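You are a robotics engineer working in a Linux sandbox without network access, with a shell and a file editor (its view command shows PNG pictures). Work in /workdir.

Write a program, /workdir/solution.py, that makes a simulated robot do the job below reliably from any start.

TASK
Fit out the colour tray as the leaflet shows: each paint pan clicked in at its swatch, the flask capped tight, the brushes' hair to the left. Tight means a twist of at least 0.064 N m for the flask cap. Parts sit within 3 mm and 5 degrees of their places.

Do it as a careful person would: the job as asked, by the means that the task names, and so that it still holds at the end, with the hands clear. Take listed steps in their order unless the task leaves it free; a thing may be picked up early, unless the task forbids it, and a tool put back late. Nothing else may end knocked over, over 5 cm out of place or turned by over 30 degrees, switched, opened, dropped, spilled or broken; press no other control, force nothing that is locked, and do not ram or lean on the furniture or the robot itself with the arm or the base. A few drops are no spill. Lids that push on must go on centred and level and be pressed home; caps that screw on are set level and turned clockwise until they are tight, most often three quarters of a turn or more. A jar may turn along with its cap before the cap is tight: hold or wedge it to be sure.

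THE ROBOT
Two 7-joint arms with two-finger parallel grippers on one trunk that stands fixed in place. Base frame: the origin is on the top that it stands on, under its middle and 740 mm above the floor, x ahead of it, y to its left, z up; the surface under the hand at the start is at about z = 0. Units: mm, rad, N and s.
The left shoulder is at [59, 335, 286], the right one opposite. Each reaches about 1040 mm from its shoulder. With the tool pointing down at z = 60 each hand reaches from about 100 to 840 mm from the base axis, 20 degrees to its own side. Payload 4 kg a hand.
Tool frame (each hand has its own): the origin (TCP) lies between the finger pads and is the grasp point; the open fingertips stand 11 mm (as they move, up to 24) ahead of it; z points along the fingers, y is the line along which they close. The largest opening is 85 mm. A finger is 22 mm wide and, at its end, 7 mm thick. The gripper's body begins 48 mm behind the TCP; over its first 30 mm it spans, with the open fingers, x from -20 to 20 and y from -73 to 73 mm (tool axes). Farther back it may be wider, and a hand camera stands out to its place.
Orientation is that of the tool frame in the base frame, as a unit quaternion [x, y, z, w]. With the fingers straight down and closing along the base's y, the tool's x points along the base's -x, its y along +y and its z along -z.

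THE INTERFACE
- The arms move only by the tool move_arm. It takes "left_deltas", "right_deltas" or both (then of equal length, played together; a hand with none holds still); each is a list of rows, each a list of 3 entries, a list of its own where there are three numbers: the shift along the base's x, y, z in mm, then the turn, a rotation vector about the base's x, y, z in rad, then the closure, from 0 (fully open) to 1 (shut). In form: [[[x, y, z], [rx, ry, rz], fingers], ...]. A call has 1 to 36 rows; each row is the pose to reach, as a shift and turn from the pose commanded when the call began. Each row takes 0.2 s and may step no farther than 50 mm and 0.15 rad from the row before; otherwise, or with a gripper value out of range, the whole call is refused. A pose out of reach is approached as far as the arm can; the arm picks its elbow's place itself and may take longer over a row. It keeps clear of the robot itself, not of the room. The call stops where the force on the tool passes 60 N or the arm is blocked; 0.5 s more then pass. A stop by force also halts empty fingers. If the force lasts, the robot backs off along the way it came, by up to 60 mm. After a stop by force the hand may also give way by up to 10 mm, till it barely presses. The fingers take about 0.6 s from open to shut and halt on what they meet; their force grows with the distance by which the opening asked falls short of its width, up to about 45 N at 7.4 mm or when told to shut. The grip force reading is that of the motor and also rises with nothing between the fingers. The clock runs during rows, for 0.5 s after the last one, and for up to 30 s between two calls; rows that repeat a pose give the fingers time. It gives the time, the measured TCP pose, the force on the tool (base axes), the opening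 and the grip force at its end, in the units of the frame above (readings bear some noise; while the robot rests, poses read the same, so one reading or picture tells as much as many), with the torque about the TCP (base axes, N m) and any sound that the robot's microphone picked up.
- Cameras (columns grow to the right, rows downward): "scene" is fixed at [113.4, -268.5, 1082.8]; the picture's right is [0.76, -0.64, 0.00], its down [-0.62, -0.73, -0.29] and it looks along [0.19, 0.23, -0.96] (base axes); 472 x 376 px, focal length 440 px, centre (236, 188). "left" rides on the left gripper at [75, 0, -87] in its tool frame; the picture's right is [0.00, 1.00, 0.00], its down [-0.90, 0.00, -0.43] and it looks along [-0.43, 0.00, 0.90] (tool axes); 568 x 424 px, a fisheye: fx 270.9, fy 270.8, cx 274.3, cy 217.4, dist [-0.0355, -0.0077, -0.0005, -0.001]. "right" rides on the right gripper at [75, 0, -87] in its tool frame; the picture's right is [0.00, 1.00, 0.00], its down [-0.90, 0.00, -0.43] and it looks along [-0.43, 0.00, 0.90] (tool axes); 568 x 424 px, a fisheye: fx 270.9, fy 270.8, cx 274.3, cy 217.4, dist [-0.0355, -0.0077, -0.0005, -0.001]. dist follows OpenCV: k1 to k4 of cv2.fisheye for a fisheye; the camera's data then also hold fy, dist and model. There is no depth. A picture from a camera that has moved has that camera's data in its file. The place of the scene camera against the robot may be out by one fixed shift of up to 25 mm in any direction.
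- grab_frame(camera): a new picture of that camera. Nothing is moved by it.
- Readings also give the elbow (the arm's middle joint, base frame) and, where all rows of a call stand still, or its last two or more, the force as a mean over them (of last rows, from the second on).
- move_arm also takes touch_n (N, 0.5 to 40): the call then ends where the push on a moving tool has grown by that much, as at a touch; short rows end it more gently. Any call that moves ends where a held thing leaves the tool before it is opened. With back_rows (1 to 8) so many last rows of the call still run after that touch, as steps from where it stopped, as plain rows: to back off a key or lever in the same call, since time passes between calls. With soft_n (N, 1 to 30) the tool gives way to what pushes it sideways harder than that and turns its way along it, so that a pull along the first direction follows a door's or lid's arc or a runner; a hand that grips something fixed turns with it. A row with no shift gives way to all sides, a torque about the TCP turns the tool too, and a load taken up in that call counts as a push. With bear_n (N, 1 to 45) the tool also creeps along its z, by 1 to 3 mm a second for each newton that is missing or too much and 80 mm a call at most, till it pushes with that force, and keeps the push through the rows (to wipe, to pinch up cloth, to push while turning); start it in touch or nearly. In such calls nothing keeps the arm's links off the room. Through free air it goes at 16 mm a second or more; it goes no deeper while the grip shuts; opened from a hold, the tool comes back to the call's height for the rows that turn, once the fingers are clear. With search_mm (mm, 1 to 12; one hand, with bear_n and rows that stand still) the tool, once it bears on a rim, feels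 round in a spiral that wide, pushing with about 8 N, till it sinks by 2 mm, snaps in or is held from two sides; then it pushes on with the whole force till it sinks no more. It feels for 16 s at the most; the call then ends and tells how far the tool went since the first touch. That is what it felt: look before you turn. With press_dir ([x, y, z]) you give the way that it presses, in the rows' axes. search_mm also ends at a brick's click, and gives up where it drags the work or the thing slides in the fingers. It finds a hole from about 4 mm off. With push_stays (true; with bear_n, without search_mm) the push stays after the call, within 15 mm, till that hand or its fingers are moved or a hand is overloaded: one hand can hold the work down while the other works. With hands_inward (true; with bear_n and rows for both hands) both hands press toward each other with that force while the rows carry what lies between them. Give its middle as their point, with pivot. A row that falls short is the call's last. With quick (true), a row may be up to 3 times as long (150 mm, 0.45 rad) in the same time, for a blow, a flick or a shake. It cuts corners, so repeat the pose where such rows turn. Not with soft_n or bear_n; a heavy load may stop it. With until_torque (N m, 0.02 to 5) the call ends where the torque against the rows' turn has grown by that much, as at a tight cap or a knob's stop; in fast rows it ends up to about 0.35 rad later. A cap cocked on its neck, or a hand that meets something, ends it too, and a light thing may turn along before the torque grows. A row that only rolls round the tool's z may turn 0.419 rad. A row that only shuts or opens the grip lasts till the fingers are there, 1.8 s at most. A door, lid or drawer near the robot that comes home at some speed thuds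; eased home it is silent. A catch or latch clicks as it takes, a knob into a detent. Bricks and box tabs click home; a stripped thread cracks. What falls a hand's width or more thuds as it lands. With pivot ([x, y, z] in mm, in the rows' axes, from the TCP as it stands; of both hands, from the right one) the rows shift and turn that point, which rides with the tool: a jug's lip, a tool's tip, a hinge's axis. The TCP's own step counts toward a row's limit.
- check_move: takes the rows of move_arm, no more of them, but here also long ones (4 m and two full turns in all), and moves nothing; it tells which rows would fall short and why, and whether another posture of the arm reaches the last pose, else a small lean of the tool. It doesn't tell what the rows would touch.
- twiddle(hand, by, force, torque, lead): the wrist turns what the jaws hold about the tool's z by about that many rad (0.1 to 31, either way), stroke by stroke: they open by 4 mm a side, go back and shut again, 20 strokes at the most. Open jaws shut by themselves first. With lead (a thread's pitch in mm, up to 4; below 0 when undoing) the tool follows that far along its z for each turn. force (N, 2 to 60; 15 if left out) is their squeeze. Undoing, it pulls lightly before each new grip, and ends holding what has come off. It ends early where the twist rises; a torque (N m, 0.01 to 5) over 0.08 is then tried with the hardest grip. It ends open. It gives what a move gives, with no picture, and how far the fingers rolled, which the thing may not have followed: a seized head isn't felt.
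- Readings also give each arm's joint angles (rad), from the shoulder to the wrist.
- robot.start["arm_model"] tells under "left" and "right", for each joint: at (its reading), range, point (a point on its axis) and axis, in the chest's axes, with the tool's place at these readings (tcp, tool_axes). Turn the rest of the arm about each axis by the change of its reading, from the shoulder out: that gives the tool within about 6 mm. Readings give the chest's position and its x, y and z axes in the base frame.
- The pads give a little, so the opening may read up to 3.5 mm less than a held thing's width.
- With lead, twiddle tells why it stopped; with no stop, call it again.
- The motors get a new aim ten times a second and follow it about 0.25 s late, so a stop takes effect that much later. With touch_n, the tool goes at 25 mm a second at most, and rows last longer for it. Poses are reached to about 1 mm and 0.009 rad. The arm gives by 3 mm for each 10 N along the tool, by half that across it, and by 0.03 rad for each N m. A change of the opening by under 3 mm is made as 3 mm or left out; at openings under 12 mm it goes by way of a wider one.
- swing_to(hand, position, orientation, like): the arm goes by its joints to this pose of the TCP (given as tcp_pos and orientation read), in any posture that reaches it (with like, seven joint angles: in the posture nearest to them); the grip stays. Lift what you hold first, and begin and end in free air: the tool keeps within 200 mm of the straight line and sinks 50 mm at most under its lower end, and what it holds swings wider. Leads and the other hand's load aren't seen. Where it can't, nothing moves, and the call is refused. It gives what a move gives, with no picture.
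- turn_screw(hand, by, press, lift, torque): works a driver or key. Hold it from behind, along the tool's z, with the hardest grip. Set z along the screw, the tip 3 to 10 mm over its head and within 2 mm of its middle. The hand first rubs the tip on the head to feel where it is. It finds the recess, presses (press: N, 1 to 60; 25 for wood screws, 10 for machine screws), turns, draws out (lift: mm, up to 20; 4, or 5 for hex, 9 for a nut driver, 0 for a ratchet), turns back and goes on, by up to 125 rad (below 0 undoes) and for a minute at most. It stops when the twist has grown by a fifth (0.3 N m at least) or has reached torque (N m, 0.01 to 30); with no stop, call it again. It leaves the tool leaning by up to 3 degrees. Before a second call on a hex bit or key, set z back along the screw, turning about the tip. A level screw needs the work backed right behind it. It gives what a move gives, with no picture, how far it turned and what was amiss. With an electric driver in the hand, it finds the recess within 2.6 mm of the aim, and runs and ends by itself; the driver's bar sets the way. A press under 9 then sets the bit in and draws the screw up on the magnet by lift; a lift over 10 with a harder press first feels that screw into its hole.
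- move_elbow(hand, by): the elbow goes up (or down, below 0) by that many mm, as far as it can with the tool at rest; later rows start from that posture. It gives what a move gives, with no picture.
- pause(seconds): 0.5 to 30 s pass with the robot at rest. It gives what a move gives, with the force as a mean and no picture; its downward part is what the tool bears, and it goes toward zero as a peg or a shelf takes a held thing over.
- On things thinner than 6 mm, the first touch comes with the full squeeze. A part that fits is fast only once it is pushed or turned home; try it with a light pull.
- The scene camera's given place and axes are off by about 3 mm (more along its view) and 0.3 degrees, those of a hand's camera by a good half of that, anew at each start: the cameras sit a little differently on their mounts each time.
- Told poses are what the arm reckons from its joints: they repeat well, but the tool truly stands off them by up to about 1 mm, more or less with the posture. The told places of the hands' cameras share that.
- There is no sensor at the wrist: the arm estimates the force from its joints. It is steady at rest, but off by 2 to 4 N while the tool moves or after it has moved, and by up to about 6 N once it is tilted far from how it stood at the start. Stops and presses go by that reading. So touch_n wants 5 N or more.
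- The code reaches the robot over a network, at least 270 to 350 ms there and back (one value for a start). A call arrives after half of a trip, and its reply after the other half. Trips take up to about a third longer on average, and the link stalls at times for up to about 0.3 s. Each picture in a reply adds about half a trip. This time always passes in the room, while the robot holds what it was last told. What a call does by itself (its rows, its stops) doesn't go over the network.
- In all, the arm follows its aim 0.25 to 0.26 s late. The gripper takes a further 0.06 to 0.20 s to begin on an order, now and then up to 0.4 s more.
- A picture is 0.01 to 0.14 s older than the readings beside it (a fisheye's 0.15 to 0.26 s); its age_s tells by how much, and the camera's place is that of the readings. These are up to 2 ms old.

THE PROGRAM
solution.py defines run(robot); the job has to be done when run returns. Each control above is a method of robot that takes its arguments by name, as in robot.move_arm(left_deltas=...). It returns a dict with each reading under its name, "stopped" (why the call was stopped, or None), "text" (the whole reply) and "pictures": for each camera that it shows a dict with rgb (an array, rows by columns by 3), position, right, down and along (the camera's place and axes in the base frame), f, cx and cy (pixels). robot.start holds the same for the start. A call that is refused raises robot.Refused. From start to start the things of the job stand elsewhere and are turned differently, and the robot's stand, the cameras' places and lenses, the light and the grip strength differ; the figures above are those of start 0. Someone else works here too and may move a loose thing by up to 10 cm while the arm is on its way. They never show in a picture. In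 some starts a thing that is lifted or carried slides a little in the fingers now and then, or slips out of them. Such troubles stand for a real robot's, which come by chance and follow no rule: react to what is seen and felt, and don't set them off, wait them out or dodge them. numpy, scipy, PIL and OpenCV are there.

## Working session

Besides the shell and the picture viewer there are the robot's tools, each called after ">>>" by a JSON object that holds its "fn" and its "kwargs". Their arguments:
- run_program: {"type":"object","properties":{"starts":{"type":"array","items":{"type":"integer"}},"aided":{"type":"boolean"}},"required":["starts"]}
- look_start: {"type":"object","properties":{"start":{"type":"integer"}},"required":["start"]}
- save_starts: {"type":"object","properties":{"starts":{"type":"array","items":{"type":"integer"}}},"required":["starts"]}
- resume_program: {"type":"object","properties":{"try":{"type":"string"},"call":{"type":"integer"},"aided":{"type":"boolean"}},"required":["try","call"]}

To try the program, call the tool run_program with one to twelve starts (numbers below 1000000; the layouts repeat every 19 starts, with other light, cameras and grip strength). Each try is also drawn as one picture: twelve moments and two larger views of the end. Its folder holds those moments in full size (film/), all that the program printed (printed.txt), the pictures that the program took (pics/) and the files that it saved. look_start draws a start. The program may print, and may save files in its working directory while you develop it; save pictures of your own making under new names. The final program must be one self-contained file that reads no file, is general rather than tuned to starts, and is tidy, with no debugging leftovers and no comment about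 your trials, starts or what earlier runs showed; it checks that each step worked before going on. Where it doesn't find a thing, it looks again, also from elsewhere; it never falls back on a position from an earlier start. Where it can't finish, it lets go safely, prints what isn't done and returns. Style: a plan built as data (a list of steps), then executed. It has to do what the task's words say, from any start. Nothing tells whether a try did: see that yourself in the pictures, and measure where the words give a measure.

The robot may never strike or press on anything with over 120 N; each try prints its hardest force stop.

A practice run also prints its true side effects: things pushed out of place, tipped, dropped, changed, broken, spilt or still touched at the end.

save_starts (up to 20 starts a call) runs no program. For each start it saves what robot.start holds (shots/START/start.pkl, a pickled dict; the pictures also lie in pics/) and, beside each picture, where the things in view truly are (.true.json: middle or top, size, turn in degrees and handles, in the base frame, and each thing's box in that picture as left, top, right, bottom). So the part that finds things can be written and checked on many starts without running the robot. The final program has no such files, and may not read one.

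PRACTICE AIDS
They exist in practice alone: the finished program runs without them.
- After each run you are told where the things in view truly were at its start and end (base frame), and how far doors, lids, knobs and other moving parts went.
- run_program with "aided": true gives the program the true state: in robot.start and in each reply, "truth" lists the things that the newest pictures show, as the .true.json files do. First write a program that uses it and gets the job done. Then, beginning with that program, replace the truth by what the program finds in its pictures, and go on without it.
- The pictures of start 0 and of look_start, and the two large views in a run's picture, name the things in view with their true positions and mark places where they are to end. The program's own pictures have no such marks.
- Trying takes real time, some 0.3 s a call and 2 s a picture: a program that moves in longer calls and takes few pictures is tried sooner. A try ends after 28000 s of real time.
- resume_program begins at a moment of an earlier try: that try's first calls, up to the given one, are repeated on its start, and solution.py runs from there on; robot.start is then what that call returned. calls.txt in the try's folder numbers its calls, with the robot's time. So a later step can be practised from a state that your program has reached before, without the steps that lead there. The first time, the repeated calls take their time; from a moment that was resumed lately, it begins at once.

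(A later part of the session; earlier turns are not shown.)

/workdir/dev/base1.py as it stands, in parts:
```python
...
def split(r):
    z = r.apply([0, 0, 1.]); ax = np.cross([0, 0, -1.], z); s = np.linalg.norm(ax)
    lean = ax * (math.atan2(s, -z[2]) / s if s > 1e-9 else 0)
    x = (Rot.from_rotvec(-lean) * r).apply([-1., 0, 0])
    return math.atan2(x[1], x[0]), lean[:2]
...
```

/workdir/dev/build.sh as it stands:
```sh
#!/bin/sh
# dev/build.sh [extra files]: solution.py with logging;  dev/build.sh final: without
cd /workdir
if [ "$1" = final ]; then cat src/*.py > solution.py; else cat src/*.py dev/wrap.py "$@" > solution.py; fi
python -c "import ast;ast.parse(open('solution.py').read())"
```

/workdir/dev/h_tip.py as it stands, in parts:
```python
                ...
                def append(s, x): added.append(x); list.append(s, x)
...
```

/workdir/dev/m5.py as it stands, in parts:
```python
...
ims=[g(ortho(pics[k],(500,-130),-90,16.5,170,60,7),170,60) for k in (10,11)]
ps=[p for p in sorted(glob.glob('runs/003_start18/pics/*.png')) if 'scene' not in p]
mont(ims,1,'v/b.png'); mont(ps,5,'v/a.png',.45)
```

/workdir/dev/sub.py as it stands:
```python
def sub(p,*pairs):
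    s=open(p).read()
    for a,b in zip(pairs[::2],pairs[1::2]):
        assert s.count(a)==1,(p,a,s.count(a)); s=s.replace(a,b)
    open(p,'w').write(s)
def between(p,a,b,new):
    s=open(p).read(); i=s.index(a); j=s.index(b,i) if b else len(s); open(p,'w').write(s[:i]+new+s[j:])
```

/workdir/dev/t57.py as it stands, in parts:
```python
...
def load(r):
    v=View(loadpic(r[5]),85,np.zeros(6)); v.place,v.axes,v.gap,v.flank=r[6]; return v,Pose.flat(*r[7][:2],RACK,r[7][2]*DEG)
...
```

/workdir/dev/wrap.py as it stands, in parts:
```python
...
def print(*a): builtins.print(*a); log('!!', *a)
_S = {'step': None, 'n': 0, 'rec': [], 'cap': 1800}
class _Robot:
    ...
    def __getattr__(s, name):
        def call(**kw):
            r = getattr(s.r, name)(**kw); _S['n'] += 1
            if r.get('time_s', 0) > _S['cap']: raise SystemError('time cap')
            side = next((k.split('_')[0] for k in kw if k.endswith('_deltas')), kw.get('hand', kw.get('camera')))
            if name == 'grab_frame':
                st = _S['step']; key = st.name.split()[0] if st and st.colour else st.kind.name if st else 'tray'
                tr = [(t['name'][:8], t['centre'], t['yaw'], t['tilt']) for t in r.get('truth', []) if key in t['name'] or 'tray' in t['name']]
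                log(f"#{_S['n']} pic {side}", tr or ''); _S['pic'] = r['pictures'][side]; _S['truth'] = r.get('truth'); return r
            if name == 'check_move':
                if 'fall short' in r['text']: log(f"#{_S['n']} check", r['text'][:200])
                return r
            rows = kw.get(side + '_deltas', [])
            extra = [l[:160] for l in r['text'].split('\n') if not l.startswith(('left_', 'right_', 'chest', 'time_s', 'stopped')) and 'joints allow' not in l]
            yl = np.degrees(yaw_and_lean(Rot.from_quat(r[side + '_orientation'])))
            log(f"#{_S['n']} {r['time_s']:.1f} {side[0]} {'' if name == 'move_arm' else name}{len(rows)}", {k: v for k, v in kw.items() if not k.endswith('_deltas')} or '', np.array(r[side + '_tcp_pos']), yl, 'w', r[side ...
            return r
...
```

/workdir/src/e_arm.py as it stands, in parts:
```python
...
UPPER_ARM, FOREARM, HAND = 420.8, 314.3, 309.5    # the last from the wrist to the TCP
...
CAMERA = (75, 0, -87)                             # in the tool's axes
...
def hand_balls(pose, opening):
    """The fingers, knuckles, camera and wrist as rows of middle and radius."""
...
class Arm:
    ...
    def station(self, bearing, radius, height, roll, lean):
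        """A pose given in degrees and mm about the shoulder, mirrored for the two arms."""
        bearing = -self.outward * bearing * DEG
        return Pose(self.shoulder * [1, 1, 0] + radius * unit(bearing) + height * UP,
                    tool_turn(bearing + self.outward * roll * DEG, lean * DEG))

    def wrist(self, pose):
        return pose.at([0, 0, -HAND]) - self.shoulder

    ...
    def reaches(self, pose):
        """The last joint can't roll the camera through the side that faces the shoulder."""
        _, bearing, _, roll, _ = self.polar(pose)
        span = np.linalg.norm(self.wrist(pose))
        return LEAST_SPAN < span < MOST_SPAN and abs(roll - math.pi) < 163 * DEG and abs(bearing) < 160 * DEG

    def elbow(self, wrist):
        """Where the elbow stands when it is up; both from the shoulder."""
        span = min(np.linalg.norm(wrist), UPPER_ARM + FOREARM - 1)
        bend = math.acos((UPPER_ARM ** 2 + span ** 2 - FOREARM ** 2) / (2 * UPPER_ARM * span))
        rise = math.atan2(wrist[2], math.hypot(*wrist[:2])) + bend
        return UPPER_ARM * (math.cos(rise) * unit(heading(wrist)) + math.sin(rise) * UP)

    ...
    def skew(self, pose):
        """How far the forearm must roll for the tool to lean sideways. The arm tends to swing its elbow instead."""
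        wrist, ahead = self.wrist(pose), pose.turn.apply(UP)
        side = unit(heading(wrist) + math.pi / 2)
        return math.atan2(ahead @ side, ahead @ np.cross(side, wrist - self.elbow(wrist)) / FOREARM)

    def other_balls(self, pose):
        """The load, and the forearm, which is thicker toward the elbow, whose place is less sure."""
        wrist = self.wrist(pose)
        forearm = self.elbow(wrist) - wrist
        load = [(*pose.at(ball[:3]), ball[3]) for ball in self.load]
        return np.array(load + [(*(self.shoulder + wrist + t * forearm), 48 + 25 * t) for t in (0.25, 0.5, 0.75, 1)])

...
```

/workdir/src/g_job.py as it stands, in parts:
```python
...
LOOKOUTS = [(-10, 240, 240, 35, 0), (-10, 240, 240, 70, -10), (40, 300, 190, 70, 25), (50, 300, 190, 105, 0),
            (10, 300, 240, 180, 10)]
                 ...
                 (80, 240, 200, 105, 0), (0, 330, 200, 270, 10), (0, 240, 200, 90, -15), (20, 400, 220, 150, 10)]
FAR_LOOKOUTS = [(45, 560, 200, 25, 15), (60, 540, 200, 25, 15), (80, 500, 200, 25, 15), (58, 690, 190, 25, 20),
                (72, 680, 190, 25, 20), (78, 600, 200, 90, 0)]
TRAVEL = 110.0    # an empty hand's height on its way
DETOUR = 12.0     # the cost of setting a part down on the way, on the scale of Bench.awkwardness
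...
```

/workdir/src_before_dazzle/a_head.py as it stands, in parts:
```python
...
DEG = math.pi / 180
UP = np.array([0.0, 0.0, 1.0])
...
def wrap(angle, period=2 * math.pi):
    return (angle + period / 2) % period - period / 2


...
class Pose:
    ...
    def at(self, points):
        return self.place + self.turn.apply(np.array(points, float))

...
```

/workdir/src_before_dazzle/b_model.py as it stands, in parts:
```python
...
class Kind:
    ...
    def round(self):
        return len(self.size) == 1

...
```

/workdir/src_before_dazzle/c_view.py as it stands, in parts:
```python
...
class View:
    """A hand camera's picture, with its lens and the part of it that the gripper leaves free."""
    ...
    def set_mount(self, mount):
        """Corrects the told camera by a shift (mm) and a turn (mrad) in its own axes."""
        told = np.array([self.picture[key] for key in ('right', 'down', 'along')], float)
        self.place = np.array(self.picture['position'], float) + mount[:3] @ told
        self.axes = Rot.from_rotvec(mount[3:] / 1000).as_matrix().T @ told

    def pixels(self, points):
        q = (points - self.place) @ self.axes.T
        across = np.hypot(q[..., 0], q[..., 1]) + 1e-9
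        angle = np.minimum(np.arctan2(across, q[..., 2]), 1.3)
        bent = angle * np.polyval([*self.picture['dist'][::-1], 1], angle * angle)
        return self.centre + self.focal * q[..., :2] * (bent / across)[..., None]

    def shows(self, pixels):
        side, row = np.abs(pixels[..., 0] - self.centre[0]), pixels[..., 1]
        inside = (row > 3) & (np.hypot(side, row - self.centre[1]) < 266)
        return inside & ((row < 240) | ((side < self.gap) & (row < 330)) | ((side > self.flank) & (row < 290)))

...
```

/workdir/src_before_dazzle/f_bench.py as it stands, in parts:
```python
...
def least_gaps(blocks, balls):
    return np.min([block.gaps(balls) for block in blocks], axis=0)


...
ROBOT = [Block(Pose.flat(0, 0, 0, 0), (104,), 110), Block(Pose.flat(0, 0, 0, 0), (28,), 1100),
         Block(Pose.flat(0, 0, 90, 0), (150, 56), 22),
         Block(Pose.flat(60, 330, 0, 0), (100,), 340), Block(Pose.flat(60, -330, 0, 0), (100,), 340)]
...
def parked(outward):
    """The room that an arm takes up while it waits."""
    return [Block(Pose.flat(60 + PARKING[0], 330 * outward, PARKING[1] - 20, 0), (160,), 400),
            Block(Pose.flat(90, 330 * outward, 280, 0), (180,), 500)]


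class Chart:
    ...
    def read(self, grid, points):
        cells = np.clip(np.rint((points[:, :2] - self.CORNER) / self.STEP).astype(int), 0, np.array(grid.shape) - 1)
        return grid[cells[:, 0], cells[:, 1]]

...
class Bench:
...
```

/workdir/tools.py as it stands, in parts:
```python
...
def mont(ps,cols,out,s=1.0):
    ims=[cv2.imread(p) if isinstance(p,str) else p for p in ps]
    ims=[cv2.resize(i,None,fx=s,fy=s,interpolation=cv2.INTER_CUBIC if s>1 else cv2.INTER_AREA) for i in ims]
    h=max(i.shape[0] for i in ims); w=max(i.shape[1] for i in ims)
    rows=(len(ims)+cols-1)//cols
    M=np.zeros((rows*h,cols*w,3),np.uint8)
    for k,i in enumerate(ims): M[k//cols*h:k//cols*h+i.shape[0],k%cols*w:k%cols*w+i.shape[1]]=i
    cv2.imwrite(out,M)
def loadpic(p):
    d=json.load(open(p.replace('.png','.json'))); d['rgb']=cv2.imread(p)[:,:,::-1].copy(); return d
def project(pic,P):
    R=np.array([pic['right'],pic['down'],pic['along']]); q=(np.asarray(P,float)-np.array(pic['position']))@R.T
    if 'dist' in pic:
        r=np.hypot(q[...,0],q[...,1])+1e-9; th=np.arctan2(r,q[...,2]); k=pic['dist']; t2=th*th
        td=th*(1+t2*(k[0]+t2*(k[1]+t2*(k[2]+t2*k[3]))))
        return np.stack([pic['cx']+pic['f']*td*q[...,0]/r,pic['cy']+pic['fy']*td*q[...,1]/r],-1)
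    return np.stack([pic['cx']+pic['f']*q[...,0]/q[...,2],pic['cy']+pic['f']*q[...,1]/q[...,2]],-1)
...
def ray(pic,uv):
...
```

View /workdir/v/a.png

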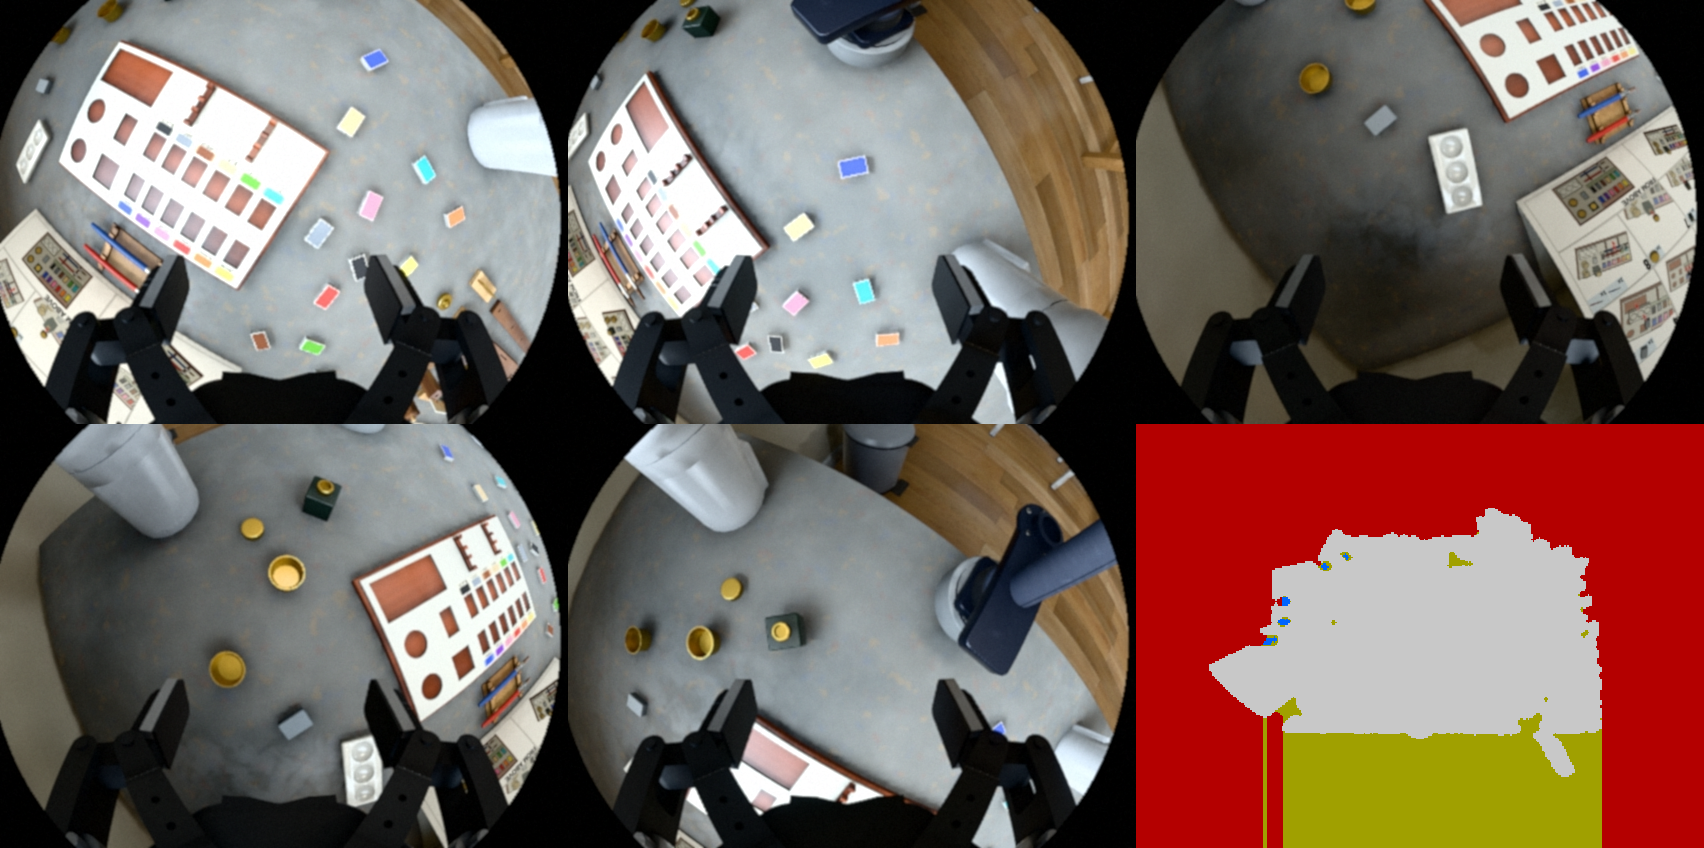

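```bash
cd /workdir && cat > dev/t66.py <<'EOF'
exec(open('dev/lib.py').read())
st=pickle.load(open('shots/3000/start.pkl','rb'))
print([ (round(j['range'][0]/DEG),round(j['range'][1]/DEG)) for j in st['arm_model']['right']['joints']] if 'joints' in st['arm_model']['right'] else st['arm_model']['right'].keys())
class R: start=st
arm=Arm(R,'right'); B=Bench(); pic=dict(st['pictures']['right'])
def view_at(p):
    d=dict(pic,position=p.at(CAMERA),right=p.turn.apply([0,1.,0]),down=p.turn.apply([-.9,0,-.43]),along=p.turn.apply([-.43,0,.9]))
    v=View.__new__(View); v.picture=d; v.focal,v.centre=np.array([[d['f'],d['fy']],[d['cx'],d['cy']]]); v.gap,v.flank=1.93*40.5,2.6*64.5; v.set_mount(np.zeros(6)); return v
def q6(p):
    w=arm.wrist(p); f=(w-arm.elbow(w))/FOREARM; return math.degrees(math.acos(f@p.turn.apply(UP)))
def gap(p):
    return least_gaps(parked(1),np.vstack([hand_balls(p,85),arm.other_balls(p)])).min(),least_gaps(ROBOT,np.vstack([hand_balls(p,85),arm.other_balls(p)])).min()
for l in FAR_LOOKOUTS: p=arm.station(*l); print(l,round(q6(p)),np.round(gap(p)))
G=np.array([(x,y,11) for x in range(20,580,35) for y in range(90,560,35) if math.hypot(x-60,y-330)>70],float)
def cover(l):
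    v=view_at(arm.station(*l)); ok=np.all([v.shows(v.pixels(G+d)) for d in ([20,20,0],[-20,20,0],[20,-20,0],[-20,-20,0])],axis=0)
    d=np.linalg.norm(G-v.place,axis=1); return ok*np.clip((470-d)/130,0,1)
C={}
for l in itertools.product(range(35,90,5),range(440,700,40),(170,210,250),(25,55,90,270,305,335),(0,10,20,28)):
    p=arm.station(*l)
    if arm.reaches(p) and q6(p)<92 and abs(arm.skew(p))<30*DEG and np.linalg.norm(arm.wrist(p))<655:
        a,b=gap(p)
        if a>45 and b>30: C[l]=cover(l)
print(len(C)); have=sum(cover(l) for l in LOOKOUTS)
for k in range(6):
    l=max(C,key=lambda l:np.sqrt(np.minimum(have+C[l],2.5)).sum()); have=have+C.pop(l); print(l,round(q6(arm.station(*l))),np.round(gap(arm.station(*l))),[round(float((have>t).mean()),2) for t in (.3,.9,1.8)])
print(G[have<.3][:,:2].astype(int).tolist())
EOF
timeout 300 python dev/t66.py
```

```text
dict_keys(['at', 'range', 'point', 'axis', 'slides', 'tcp', 'tool_axes'])
(45, 560, 200, 25, 15) 94 [119. 235.]
(60, 540, 200, 25, 15) 90 [ 32. 153.]
(80, 500, 200, 25, 15) 85 [ 7. 51.]
(58, 690, 190, 25, 20) 128 [-69. 206.]
(72, 680, 190, 25, 20) 127 [  6. 112.]
(78, 600, 200, 90, 0) 76 [-48.  -1.]
2085
(60, 600, 170, 90, 20) 75 [ 65. 190.] [0.66, 0.44, 0.06]
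(70, 600, 210, 335, 0) 77 [49. 82.] [0.78, 0.56, 0.37]
(70, 560, 170, 90, 20) 70 [ 58. 121.] [0.89, 0.66, 0.47]
(65, 600, 170, 270, 10) 72 [60. 82.] [0.93, 0.79, 0.55]
(65, 600, 170, 90, 28) 78 [ 52. 182.] [0.94, 0.86, 0.63]
(50, 600, 210, 90, 10) 78 [101. 209.] [0.95, 0.88, 0.73]
[[20, 405], [20, 440], [20, 475], [20, 510], [20, 545], [55, 510], [55, 545], [90, 545], [510, 545], [545, 510], [545, 545]]
```

```bash
cd /workdir && python - <<'EOF'
exec(open('dev/sub.py').read())
between('src/g_job.py','FAR_LOOKOUTS = [','TRAVEL = 110','''FAR_LOOKOUTS = [(50, 600, 210, 90, 10), (60, 600, 170, 90, 20), (70, 560, 170, 90, 20), (65, 600, 170, 270, 10),
                (70, 600, 210, 335, 0)]
''')
sub('dev/wrap.py',"if r.get('time_s', 0) > _S['cap']:","if r.get('time_s', 0) > _S['cap'] or _time.process_time() > 260:")
EOF
dev/build.sh
```

```text
(no output)
```

>>> {"fn": "run_program", "kwargs": {"starts": [22]}}

```text
start 22: the program ran to its end; ended at 1031 s after 555 calls; force stops 0; side effects: none; picture: runs/045_start22/film.png
truly, at the start (base frame, mm): colour tray middle [345.0, -6.0, 17.0], turned -88.0 degrees; square water flask middle [153.0, -156.0, 26.0], turned -47.0 degrees; brass dipper cup middle [221.0, -234.0, 14.0], turned 10.0 degrees; brass dipper cup middle [286.0, -332.0, 14.0], turned -87.0 degrees; putty eraser middle [373.0, -293.0, 8.0], turned 9.0 degrees; china mixing tile middle [473.0, -245.0, 8.0], turned 165.0 degrees; red pocket brush middle [519.0, 20.0, 16.0], turned -90.0 degrees; blue pocket brush middle [482.0, 20.0, 16.0], turned -90.0 degrees; yellow paint pan middle [295.0, 318.0, 6.0], turned -99.0 degrees; orange paint pan middle [198.0, 339.0, 6.0], turned 58.0 degrees; red paint pan middle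 [383.0, 250.0, 6.0], turned -89.0 degrees; pink paint pan middle [263.0, 223.0, 6.0], turned -78.0 degrees; purple paint pan middle [495.0, 340.0, 6.0], turned 29.0 degrees; blue paint pan middle [111.0, 128.0, 6.0], turned -113.0 degrees; teal paint pan middle [183.0, 257.0, 6.0], turned 162.0 degrees; green paint pan middle [456.0, 285.0, 6.0], turned -171.0 degrees
truly, at the end (base frame, mm): colour tray middle [344.0, -9.0, 17.0], turned -88.0 degrees; square water flask middle [407.0, -68.0, 40.0], turned 0.0 degrees; brass dipper cup middle [410.0, -128.0, 29.0], turned 58.0 degrees; brass dipper cup middle [352.0, -131.0, 28.0], turned -62.0 degrees; putty eraser middle [350.0, -70.0, 22.0], turned 92.0 degrees; china mixing tile middle [289.0, -105.0, 22.0], turned -88.0 degrees; red pocket brush middle [292.0, 44.0, 30.0], turned -88.0 degrees; blue pocket brush middle [264.0, 41.0, 29.0], turned -88.0 degrees; yellow paint pan middle [394.0, 125.0, 20.0], turned -88.0 degrees; orange paint pan middle [395.0, 97.0, 20.0], turned 93.0 degrees; red paint pan middle [396.0, 68.0, 20.0], turned 92.0 degrees; pink paint pan middle [398.0, 39.0, 20.0], turned -88.0 degrees; purple paint pan middle [399.0, 10.0, 20.0], turned -88.0 degrees; blue paint pan middle [400.0, -19.0, 20.0], turned -88.0 degrees; teal paint pan middle [340.0, 123.0, 20.0], turned 92.0 degrees; green paint pan middle [341.0, 94.0, 20.0], turned 92.0 degrees
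yellow pan: it is not where it was seen
yellow pan: it slipped out of the fingers
red pan: it slipped out of the fingers
grey pan: it slipped out of the fingers
```

```bash
cd /workdir; python dev/endview.py 045; python dev/sum.py 045 | cut -c1-1500; grep "things" runs/045_start22/log.txt | head -1 | cut -c1-600; grep -c "fall short" runs/045_start22/log.txt
```

```text
045_start22 ['[]'] survey 49s | yellow 190s r !#38 it is not where it was seen! look F l>0 r STOP#72 the held thing left the tool  q [ 84  50 !#72 it slipped out of the fingers! look F- look F r>0 look F r S 3.9 | orange 40s r>-16 r 1.3 | red 68s r STOP#171 the held thing left the tool  q [  72    !#171 it slipped out of the fingers! look F r 1.5 | pink 18s r 1.2 | purple 53s l>0 r 1.3 | blue 20s r 0.0 | teal 40s r>-16 r S 4.1 | green 43s l>0 r -0.2 | buff 18s r S 4.2 | umber 47s l>0 r S 3.9 | grey 88s r STOP#329 the held thing left the tool  q [  65    !#329 it slipped out of the fingers! look F r>0 look F r -0.0 | black 17s r 0.5 | eraser 35s r S -0.6 | mixing tile 18s r 0.1 | back cup 51s r>-16 r>-8 r 0.2 | front cup 17s r -0.2 | flask 32s r>-16 r 0.0 | flask cap 102s r>-23 r S T0.330 0.9 | red brush 16s r -0.5 | blue brush 17s r -0.7 | inspect 40s | cpu 124
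   things yellow  294,316 q86/4; orange  198,336 q86/3; red pan 382,250 q88/5; pink pa 261,223 q86/7; purple  493,339 q86/3; blue pa 110,128 q91/6; teal pa 182,256 q99/5; green p 453,285 q84/3; buff pa 198,148 q89/5; umber p 484,221 q89/4; grey pa 323,192 q90/7; black p 328,259 q87/5; eraser 372,-293 q103/3; mixing  473,-244 q96/3; back cu 220,-234 q100/3; front c 285,-330 q104/3; flask 152,-155 q90/3; flask c 152,-244 q117/5; red bru 518,19 q100/3; blue br 481,22 q99/2 MISSING []
0
```

View /workdir/v/a.png

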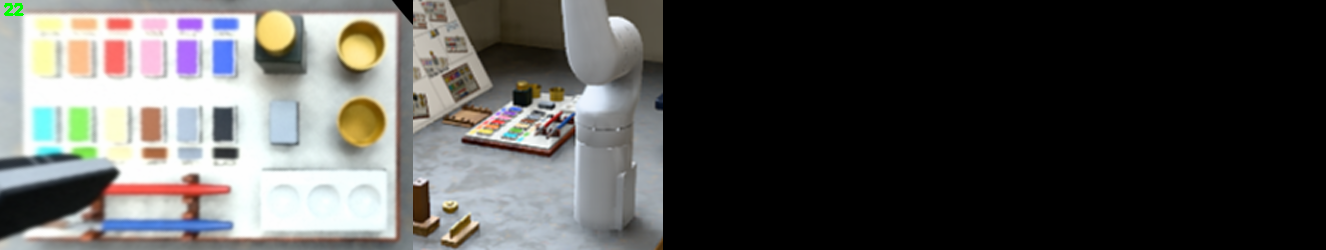

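```bash
cd /workdir && awk '/== flask cap/,/== red brush/' runs/045_start22/log.txt | grep -v "check\|vias\|things" | tail -16 | cut -c1-330; for r in runs/037_* runs/043_start3*; do awk '/== flask cap/,/== red brush/' $r/log.txt | grep -o "fingers rolled: [-0-9.]*" | tr '\n' ' '; echo; done | cut -c1-80 | tr '\n' ';'; cat dev/sum.py | head -30
```

```text
#486 880.0 r 1  [181.  -80.1  26. ] [-82.3   0.2] w 25.5 F [-0.5 -0.5  0.2] Mz 0.02   q [ 56  32  -9 137  24  11   8]
#488 884.3 r 15  [406.4 -68.6  97.3] [-87.7  -0. ] w 25.5 F [-0.9 -0.3  1.1] Mz 0.3   q [ 23  33 -19 105  15  42  40]
#489 pic right 
   tray True share 0.94 seen 0.52 dz 0.1
   held [-0.1  0.  26. ] -> [-0.1  0.  26. ] part at [406.6 -68.7  71.3] -87.7 tray [344.2  -9.1   0. ] -87.7
#490 886.5 r 2 {'touch_n': 6} [407.8 -67.7  90.8] [-87.7  -0.1] w 25.5 F [-1.7 -0.7  0.7] Mz 0.21 stopped in row 2 (right hand): touch  q [ 23  35 -18 105  16  42  40]
#491 904.1 r 3 {'bear_n': 8, 'search_mm': 3.5} [407.2 -68.4  82.9] [-89.7   0.2] w 25.5 F [-4.   0.3  9. ] Mz 0.15  ['the right tool went since the first touch: [-0.1, -0.2, -2.0]'] q [ 24  35 -18 106  16  40  38]
#492 948.9 r twiddle0 {'hand': 'right', 'by': 13, 'force': 25, 'torque': 0.128, 'lead': 2.5} [406.6 -68.7  80.7] [-221.6   -0.2] w 38.9 F [-0.8 -0.6  0.3] Mz 0.14 the twist at the wrist rose to the torque asked for ['fingers rolled: 9.442', 'strokes: 5'] q [ 47  34  16 106 -14  40 -64]
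#493 950.3 r 1  [406.6 -68.7  80.7] [-221.6   -0.2] w 25.5 F [-0.9 -0.5  0.4] Mz 0.14   q [ 47  34  16 106 -14  40 -64]
#494 951.6 r 2  [406.7 -68.2  80.7] [-226.4   -0.3] w 25.5 F [-1. -1.  0.] Mz 0.3   q [ 48  34  17 107 -15  40 -68]
#495 952.8 r 2  [406.7 -68.2  80.7] [-232.1   -0.3] w 26.0 F [-0.6 -0.2  0.1] Mz 0.37   q [ 49  34  18 107 -16  40 -73]
#496 954.1 r 1  [406.8 -68.3  80.7] [-232.6   -0.3] w 38.9 F [-1.  -0.4 -0.2] Mz 0.04   q [ 49  34  19 107 -17  40 -73]
   twist 0.330
#497 955.6 r 2  [406.4 -68.8 115.8] [-232.6   -0.3] w 49.9 F [-1.6 -1.7 -0.9] Mz -0.07   q [ 50  31  20 105 -15  46 -75]
   seat True above 0.9
== red brush cpu 119
fingers rolled: 9.25 ;fingers rolled: 9.355 ;fingers rolled: 9.163 ;fingers rolled: 9.163 ;fingers rolled: 9.268 ;fingers rolled: 9.233 ;fingers rolled: 9.442 ;fingers rolled: 9.495 ;fingers rolled: 9.442 ;fingers rolled: 9.25 ;fingers rolled: 9.338 ;fingers rolled: 9.233 ;fingers rolled: 9.233 ;fingers rolled: 9.25 ;import sys,re,glob
for pat in sys.argv[1:]:
  for d in sorted(glob.glob('/workdir/runs/'+pat+'*')):
    L=open(d+'/log.txt').read().split('\n'); out=[]; t=0; cur=None; things=0
    for l in L:
        g=re.match(r'#(\d+) ([\d.]+) ([lr]) ',l)
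        if g: t=float(g[2]); n=g[1]
        if l.startswith('== '):
            if cur: out.append('%s %ds%s'%(cur[0],t-cur[1],cur[2]))
            cur=[l[3:].split(' cpu')[0].replace(' pan',''),t,'']
            if not out: out.append('survey %ds'%t)
        if l.startswith('   things'):
            things+=1
            if things==1: out0=[x for x in l[10:].split(' MISSING')[0].split('; ') if '?' in x]+[l.split('MISSING')[1].strip()]
            elif cur: cur[2]+=' look'
        if cur is None:
            if l.startswith('!!'): out.append(l)
            continue
        if l.startswith('   take'): w=l.split(); cur[2]+=' '+w[-6][0]+('' if w[-1]=='direct' else '>'+w[-2])
        if 'search_mm' in l: cur[2]+=' S'
        elif 'bear_n' in l: cur[2]+=' P'
        if l.startswith('   seat'): w=l.split(); cur[2]+=' %s%s'%('' if w[1]=='True' else 'FAIL#%s:'%n,w[3])
        if l.startswith('   fallen'): cur[2]+=' F'+('-' if l.endswith('None') else '')
        if ' swing_to' in l: cur[2]+=' UNTW'
        if 'leant' in l: cur[2]+=' LEANT#'+n
        if l.startswith('   twist'): cur[2]+=' T'+l.split()[1]
        if l.startswith('   held'):
            m=re.findall(r'\[[^]]*\]',l)
            if m[0]!=m[1]: cur[2]+=' slid#%s%s'%(n,m[1])
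        if l.startswith('!!'): cur[2]+=' !#%s %s!'%(n,l.split(': ',1)[-1][:70])
```

```bash
cd /workdir; head -5 runs/045_start22/calls.txt; grep -c "left the tool" runs/045_start22/calls.txt; ls runs/045_start22
```

```text
1 2.3 s move_elbow
2 2.7 s check_move
3 4.8 s move_arm
4 5.7 s check_move
5 8.6 s move_arm
0
calls.txt
film
film.png
held.pkl
log.txt
pics
printed.txt
solution.py
```

View /workdir/runs/045_start22/film.png

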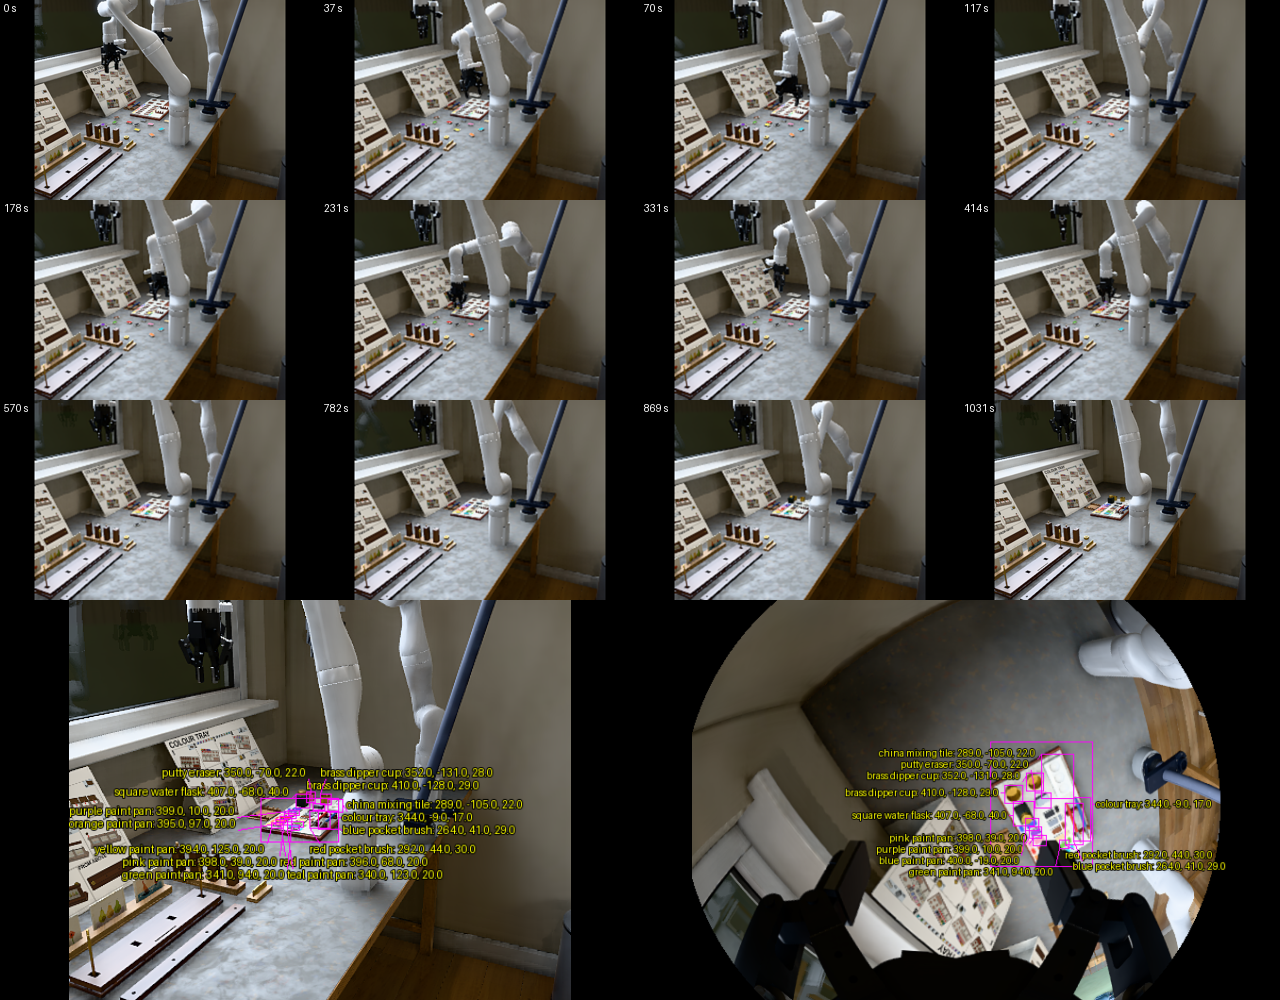

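```bash
cd /workdir && ls v | grep -i "leaf\|lf" ; ls runs | head -14 | tr '\n' ' '; grep -l -i "leaflet" dev/*.py | tr '\n' ' '; for r in runs/00[1-5]_*; do echo $r $(ls $r/pics/*.png | wc -l); done; cat tools.py | head -50
```

```text
002_start18 003_start18 004_start4 005_start12 005_start2 006_start12 006_start2 007_start0 007_start1 007_start3 007_start4 007_start5 007_start6 007_start7 runs/002_start18 3
runs/003_start18 22
runs/004_start4 14
runs/005_start12 15
runs/005_start2 15
import cv2, numpy as np, json, pickle, glob
def up(p,s,out,box=None):
    im=cv2.imread(p)
    if box: im=im[box[1]:box[3],box[0]:box[2]]
    cv2.imwrite(out,cv2.resize(im,None,fx=s,fy=s,interpolation=cv2.INTER_CUBIC))
def mont(ps,cols,out,s=1.0):
    ims=[cv2.imread(p) if isinstance(p,str) else p for p in ps]
    ims=[cv2.resize(i,None,fx=s,fy=s,interpolation=cv2.INTER_CUBIC if s>1 else cv2.INTER_AREA) for i in ims]
    h=max(i.shape[0] for i in ims); w=max(i.shape[1] for i in ims)
    rows=(len(ims)+cols-1)//cols
    M=np.zeros((rows*h,cols*w,3),np.uint8)
    for k,i in enumerate(ims): M[k//cols*h:k//cols*h+i.shape[0],k%cols*w:k%cols*w+i.shape[1]]=i
    cv2.imwrite(out,M)
def loadpic(p):
    d=json.load(open(p.replace('.png','.json'))); d['rgb']=cv2.imread(p)[:,:,::-1].copy(); return d
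def project(pic,P):
    R=np.array([pic['right'],pic['down'],pic['along']]); q=(np.asarray(P,float)-np.array(pic['position']))@R.T
    if 'dist' in pic:
        r=np.hypot(q[...,0],q[...,1])+1e-9; th=np.arctan2(r,q[...,2]); k=pic['dist']; t2=th*th
        td=th*(1+t2*(k[0]+t2*(k[1]+t2*(k[2]+t2*k[3]))))
        return np.stack([pic['cx']+pic['f']*td*q[...,0]/r,pic['cy']+pic['fy']*td*q[...,1]/r],-1)
    return np.stack([pic['cx']+pic['f']*q[...,0]/q[...,2],pic['cy']+pic['f']*q[...,1]/q[...,2]],-1)
def ortho(pic,c,yaw,z,w,h,s):
    a=np.radians(yaw); X,Y=np.meshgrid((np.arange(int(w*s))+.5)/s-w/2,h/2-(np.arange(int(h*s))+.5)/s)
    P=np.stack([c[0]+X*np.cos(a)-Y*np.sin(a),c[1]+X*np.sin(a)+Y*np.cos(a),np.full_like(X,z)],-1)
    uv=project(pic,P).astype(np.float32)
    return cv2.remap(pic['rgb'],uv[...,0],uv[...,1],cv2.INTER_CUBIC)
def grid(im,w,h,s,step=10):
    im=im.copy()
    for x in range(-int(w/2//step)*step,int(w/2)+1,step):
        u=int((x+w/2)*s); ov=im.copy(); cv2.line(ov,(u,0),(u,im.shape[0]),(0,160,0),1); im=cv2.addWeighted(ov,.35,im,.65,0)
        if x%20==0: cv2.putText(im,str(x),(u-10,12),0,.4,(0,255,255),1)
    for y in range(-int(h/2//step)*step,int(h/2)+1,step):
        v=int((h/2-y)*s); ov=im.copy(); cv2.line(ov,(0,v),(im.shape[1],v),(0,160,0),1); im=cv2.addWeighted(ov,.35,im,.65,0)
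        if y%20==0: cv2.putText(im,str(y),(0,v+4),0,.4,(0,255,255),1)
    return im
def ray(pic,uv):
    uv=np.asarray(uv,float); R=np.array([pic['right'],pic['down'],pic['along']])
    x=(uv[...,0]-pic['cx'])/pic['f']; y=(uv[...,1]-pic['cy'])/pic.get('fy',pic['f'])
    if 'dist' in pic:
        td=np.hypot(x,y)+1e-12; th=td.copy(); k=pic['dist']
        for _ in range(12):
            t2=th*th; th=td/(1+t2*(k[0]+t2*(k[1]+t2*(k[2]+t2*k[3]))))
        d=np.stack([np.sin(th)*x/td,np.sin(th)*y/td,np.cos(th)],-1)
    else: d=np.stack([x,y,np.ones_like(x)],-1)
    return d@R
def hit(pic,uv,z=0):
    d=ray(pic,uv); c=np.array(pic['position']); return c+d*((z-c[2])/d[...,2])[...,None]
def tri(obs):
    A=np.zeros((3,3)); b=np.zeros(3)
```

```bash
cd /workdir && python - <<'EOF'
from tools import *
import os
ps=[p for p in sorted(glob.glob('runs/003_start18/pics/*.png'),key=lambda p:int(os.path.basename(p).split('_')[0])) if 'scene' not in p]
ims=[]
for p in ps:
    im=cv2.imread(p); cv2.putText(im,os.path.basename(p)[:3],(5,30),0,1,(0,255,255),2); ims.append(im)
mont(ims,7,'v/a.png',.4)
EOF
```

```text
(no output)
```

View /workdir/v/a.png

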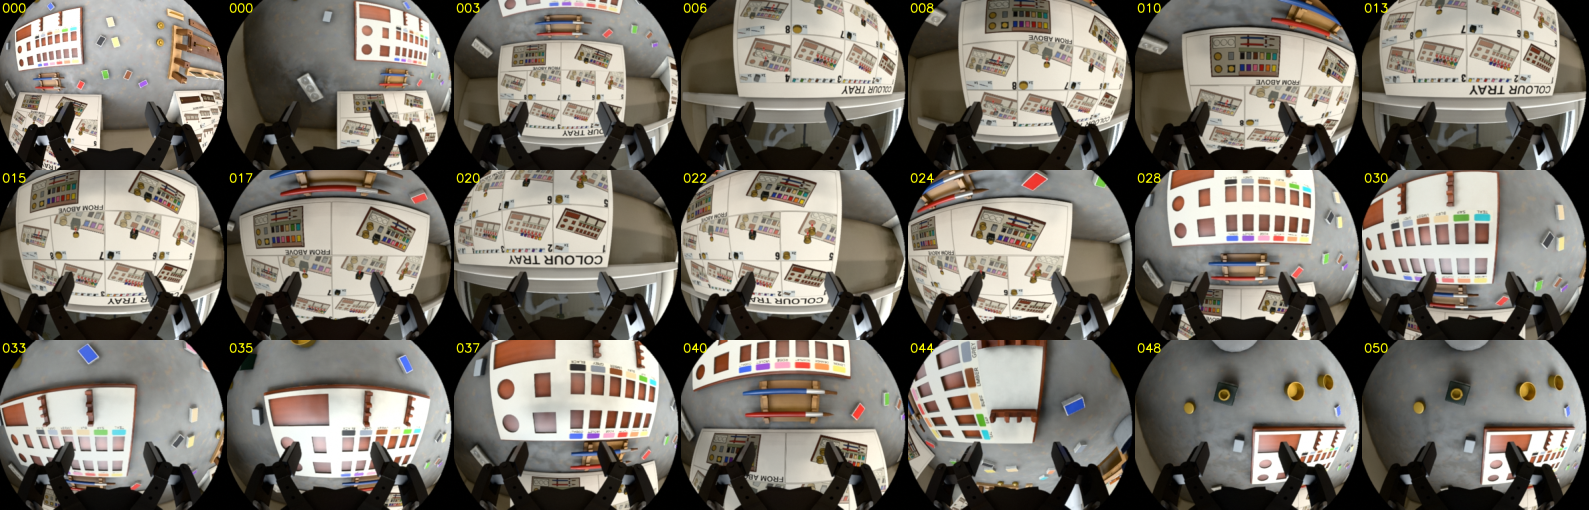

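```bash
cd /workdir && python - <<'EOF'
from tools import *
p=loadpic(glob.glob('runs/003_start18/pics/010_*.png')[0])
# pinhole re-projection of the panel
c=ray(p,[275,130]); x=np.array(p['right']); x=x-(x@c)*c; x/=np.linalg.norm(x); y=np.cross(c,x)
u,v=np.meshgrid(np.linspace(.45,-.45,1350),np.linspace(.3,-.3,900))
P=np.array(p['position'])+100*(c+u[...,None]*x+v[...,None]*y)
uv=project(p,P).astype(np.float32); im=cv2.remap(p['rgb'][...,::-1].copy(),uv[...,0],uv[...,1],cv2.INTER_CUBIC)
cv2.imwrite('v/panel.png',im); cv2.imwrite('v/a.png',im)
EOF
```

```text
(no output)
```

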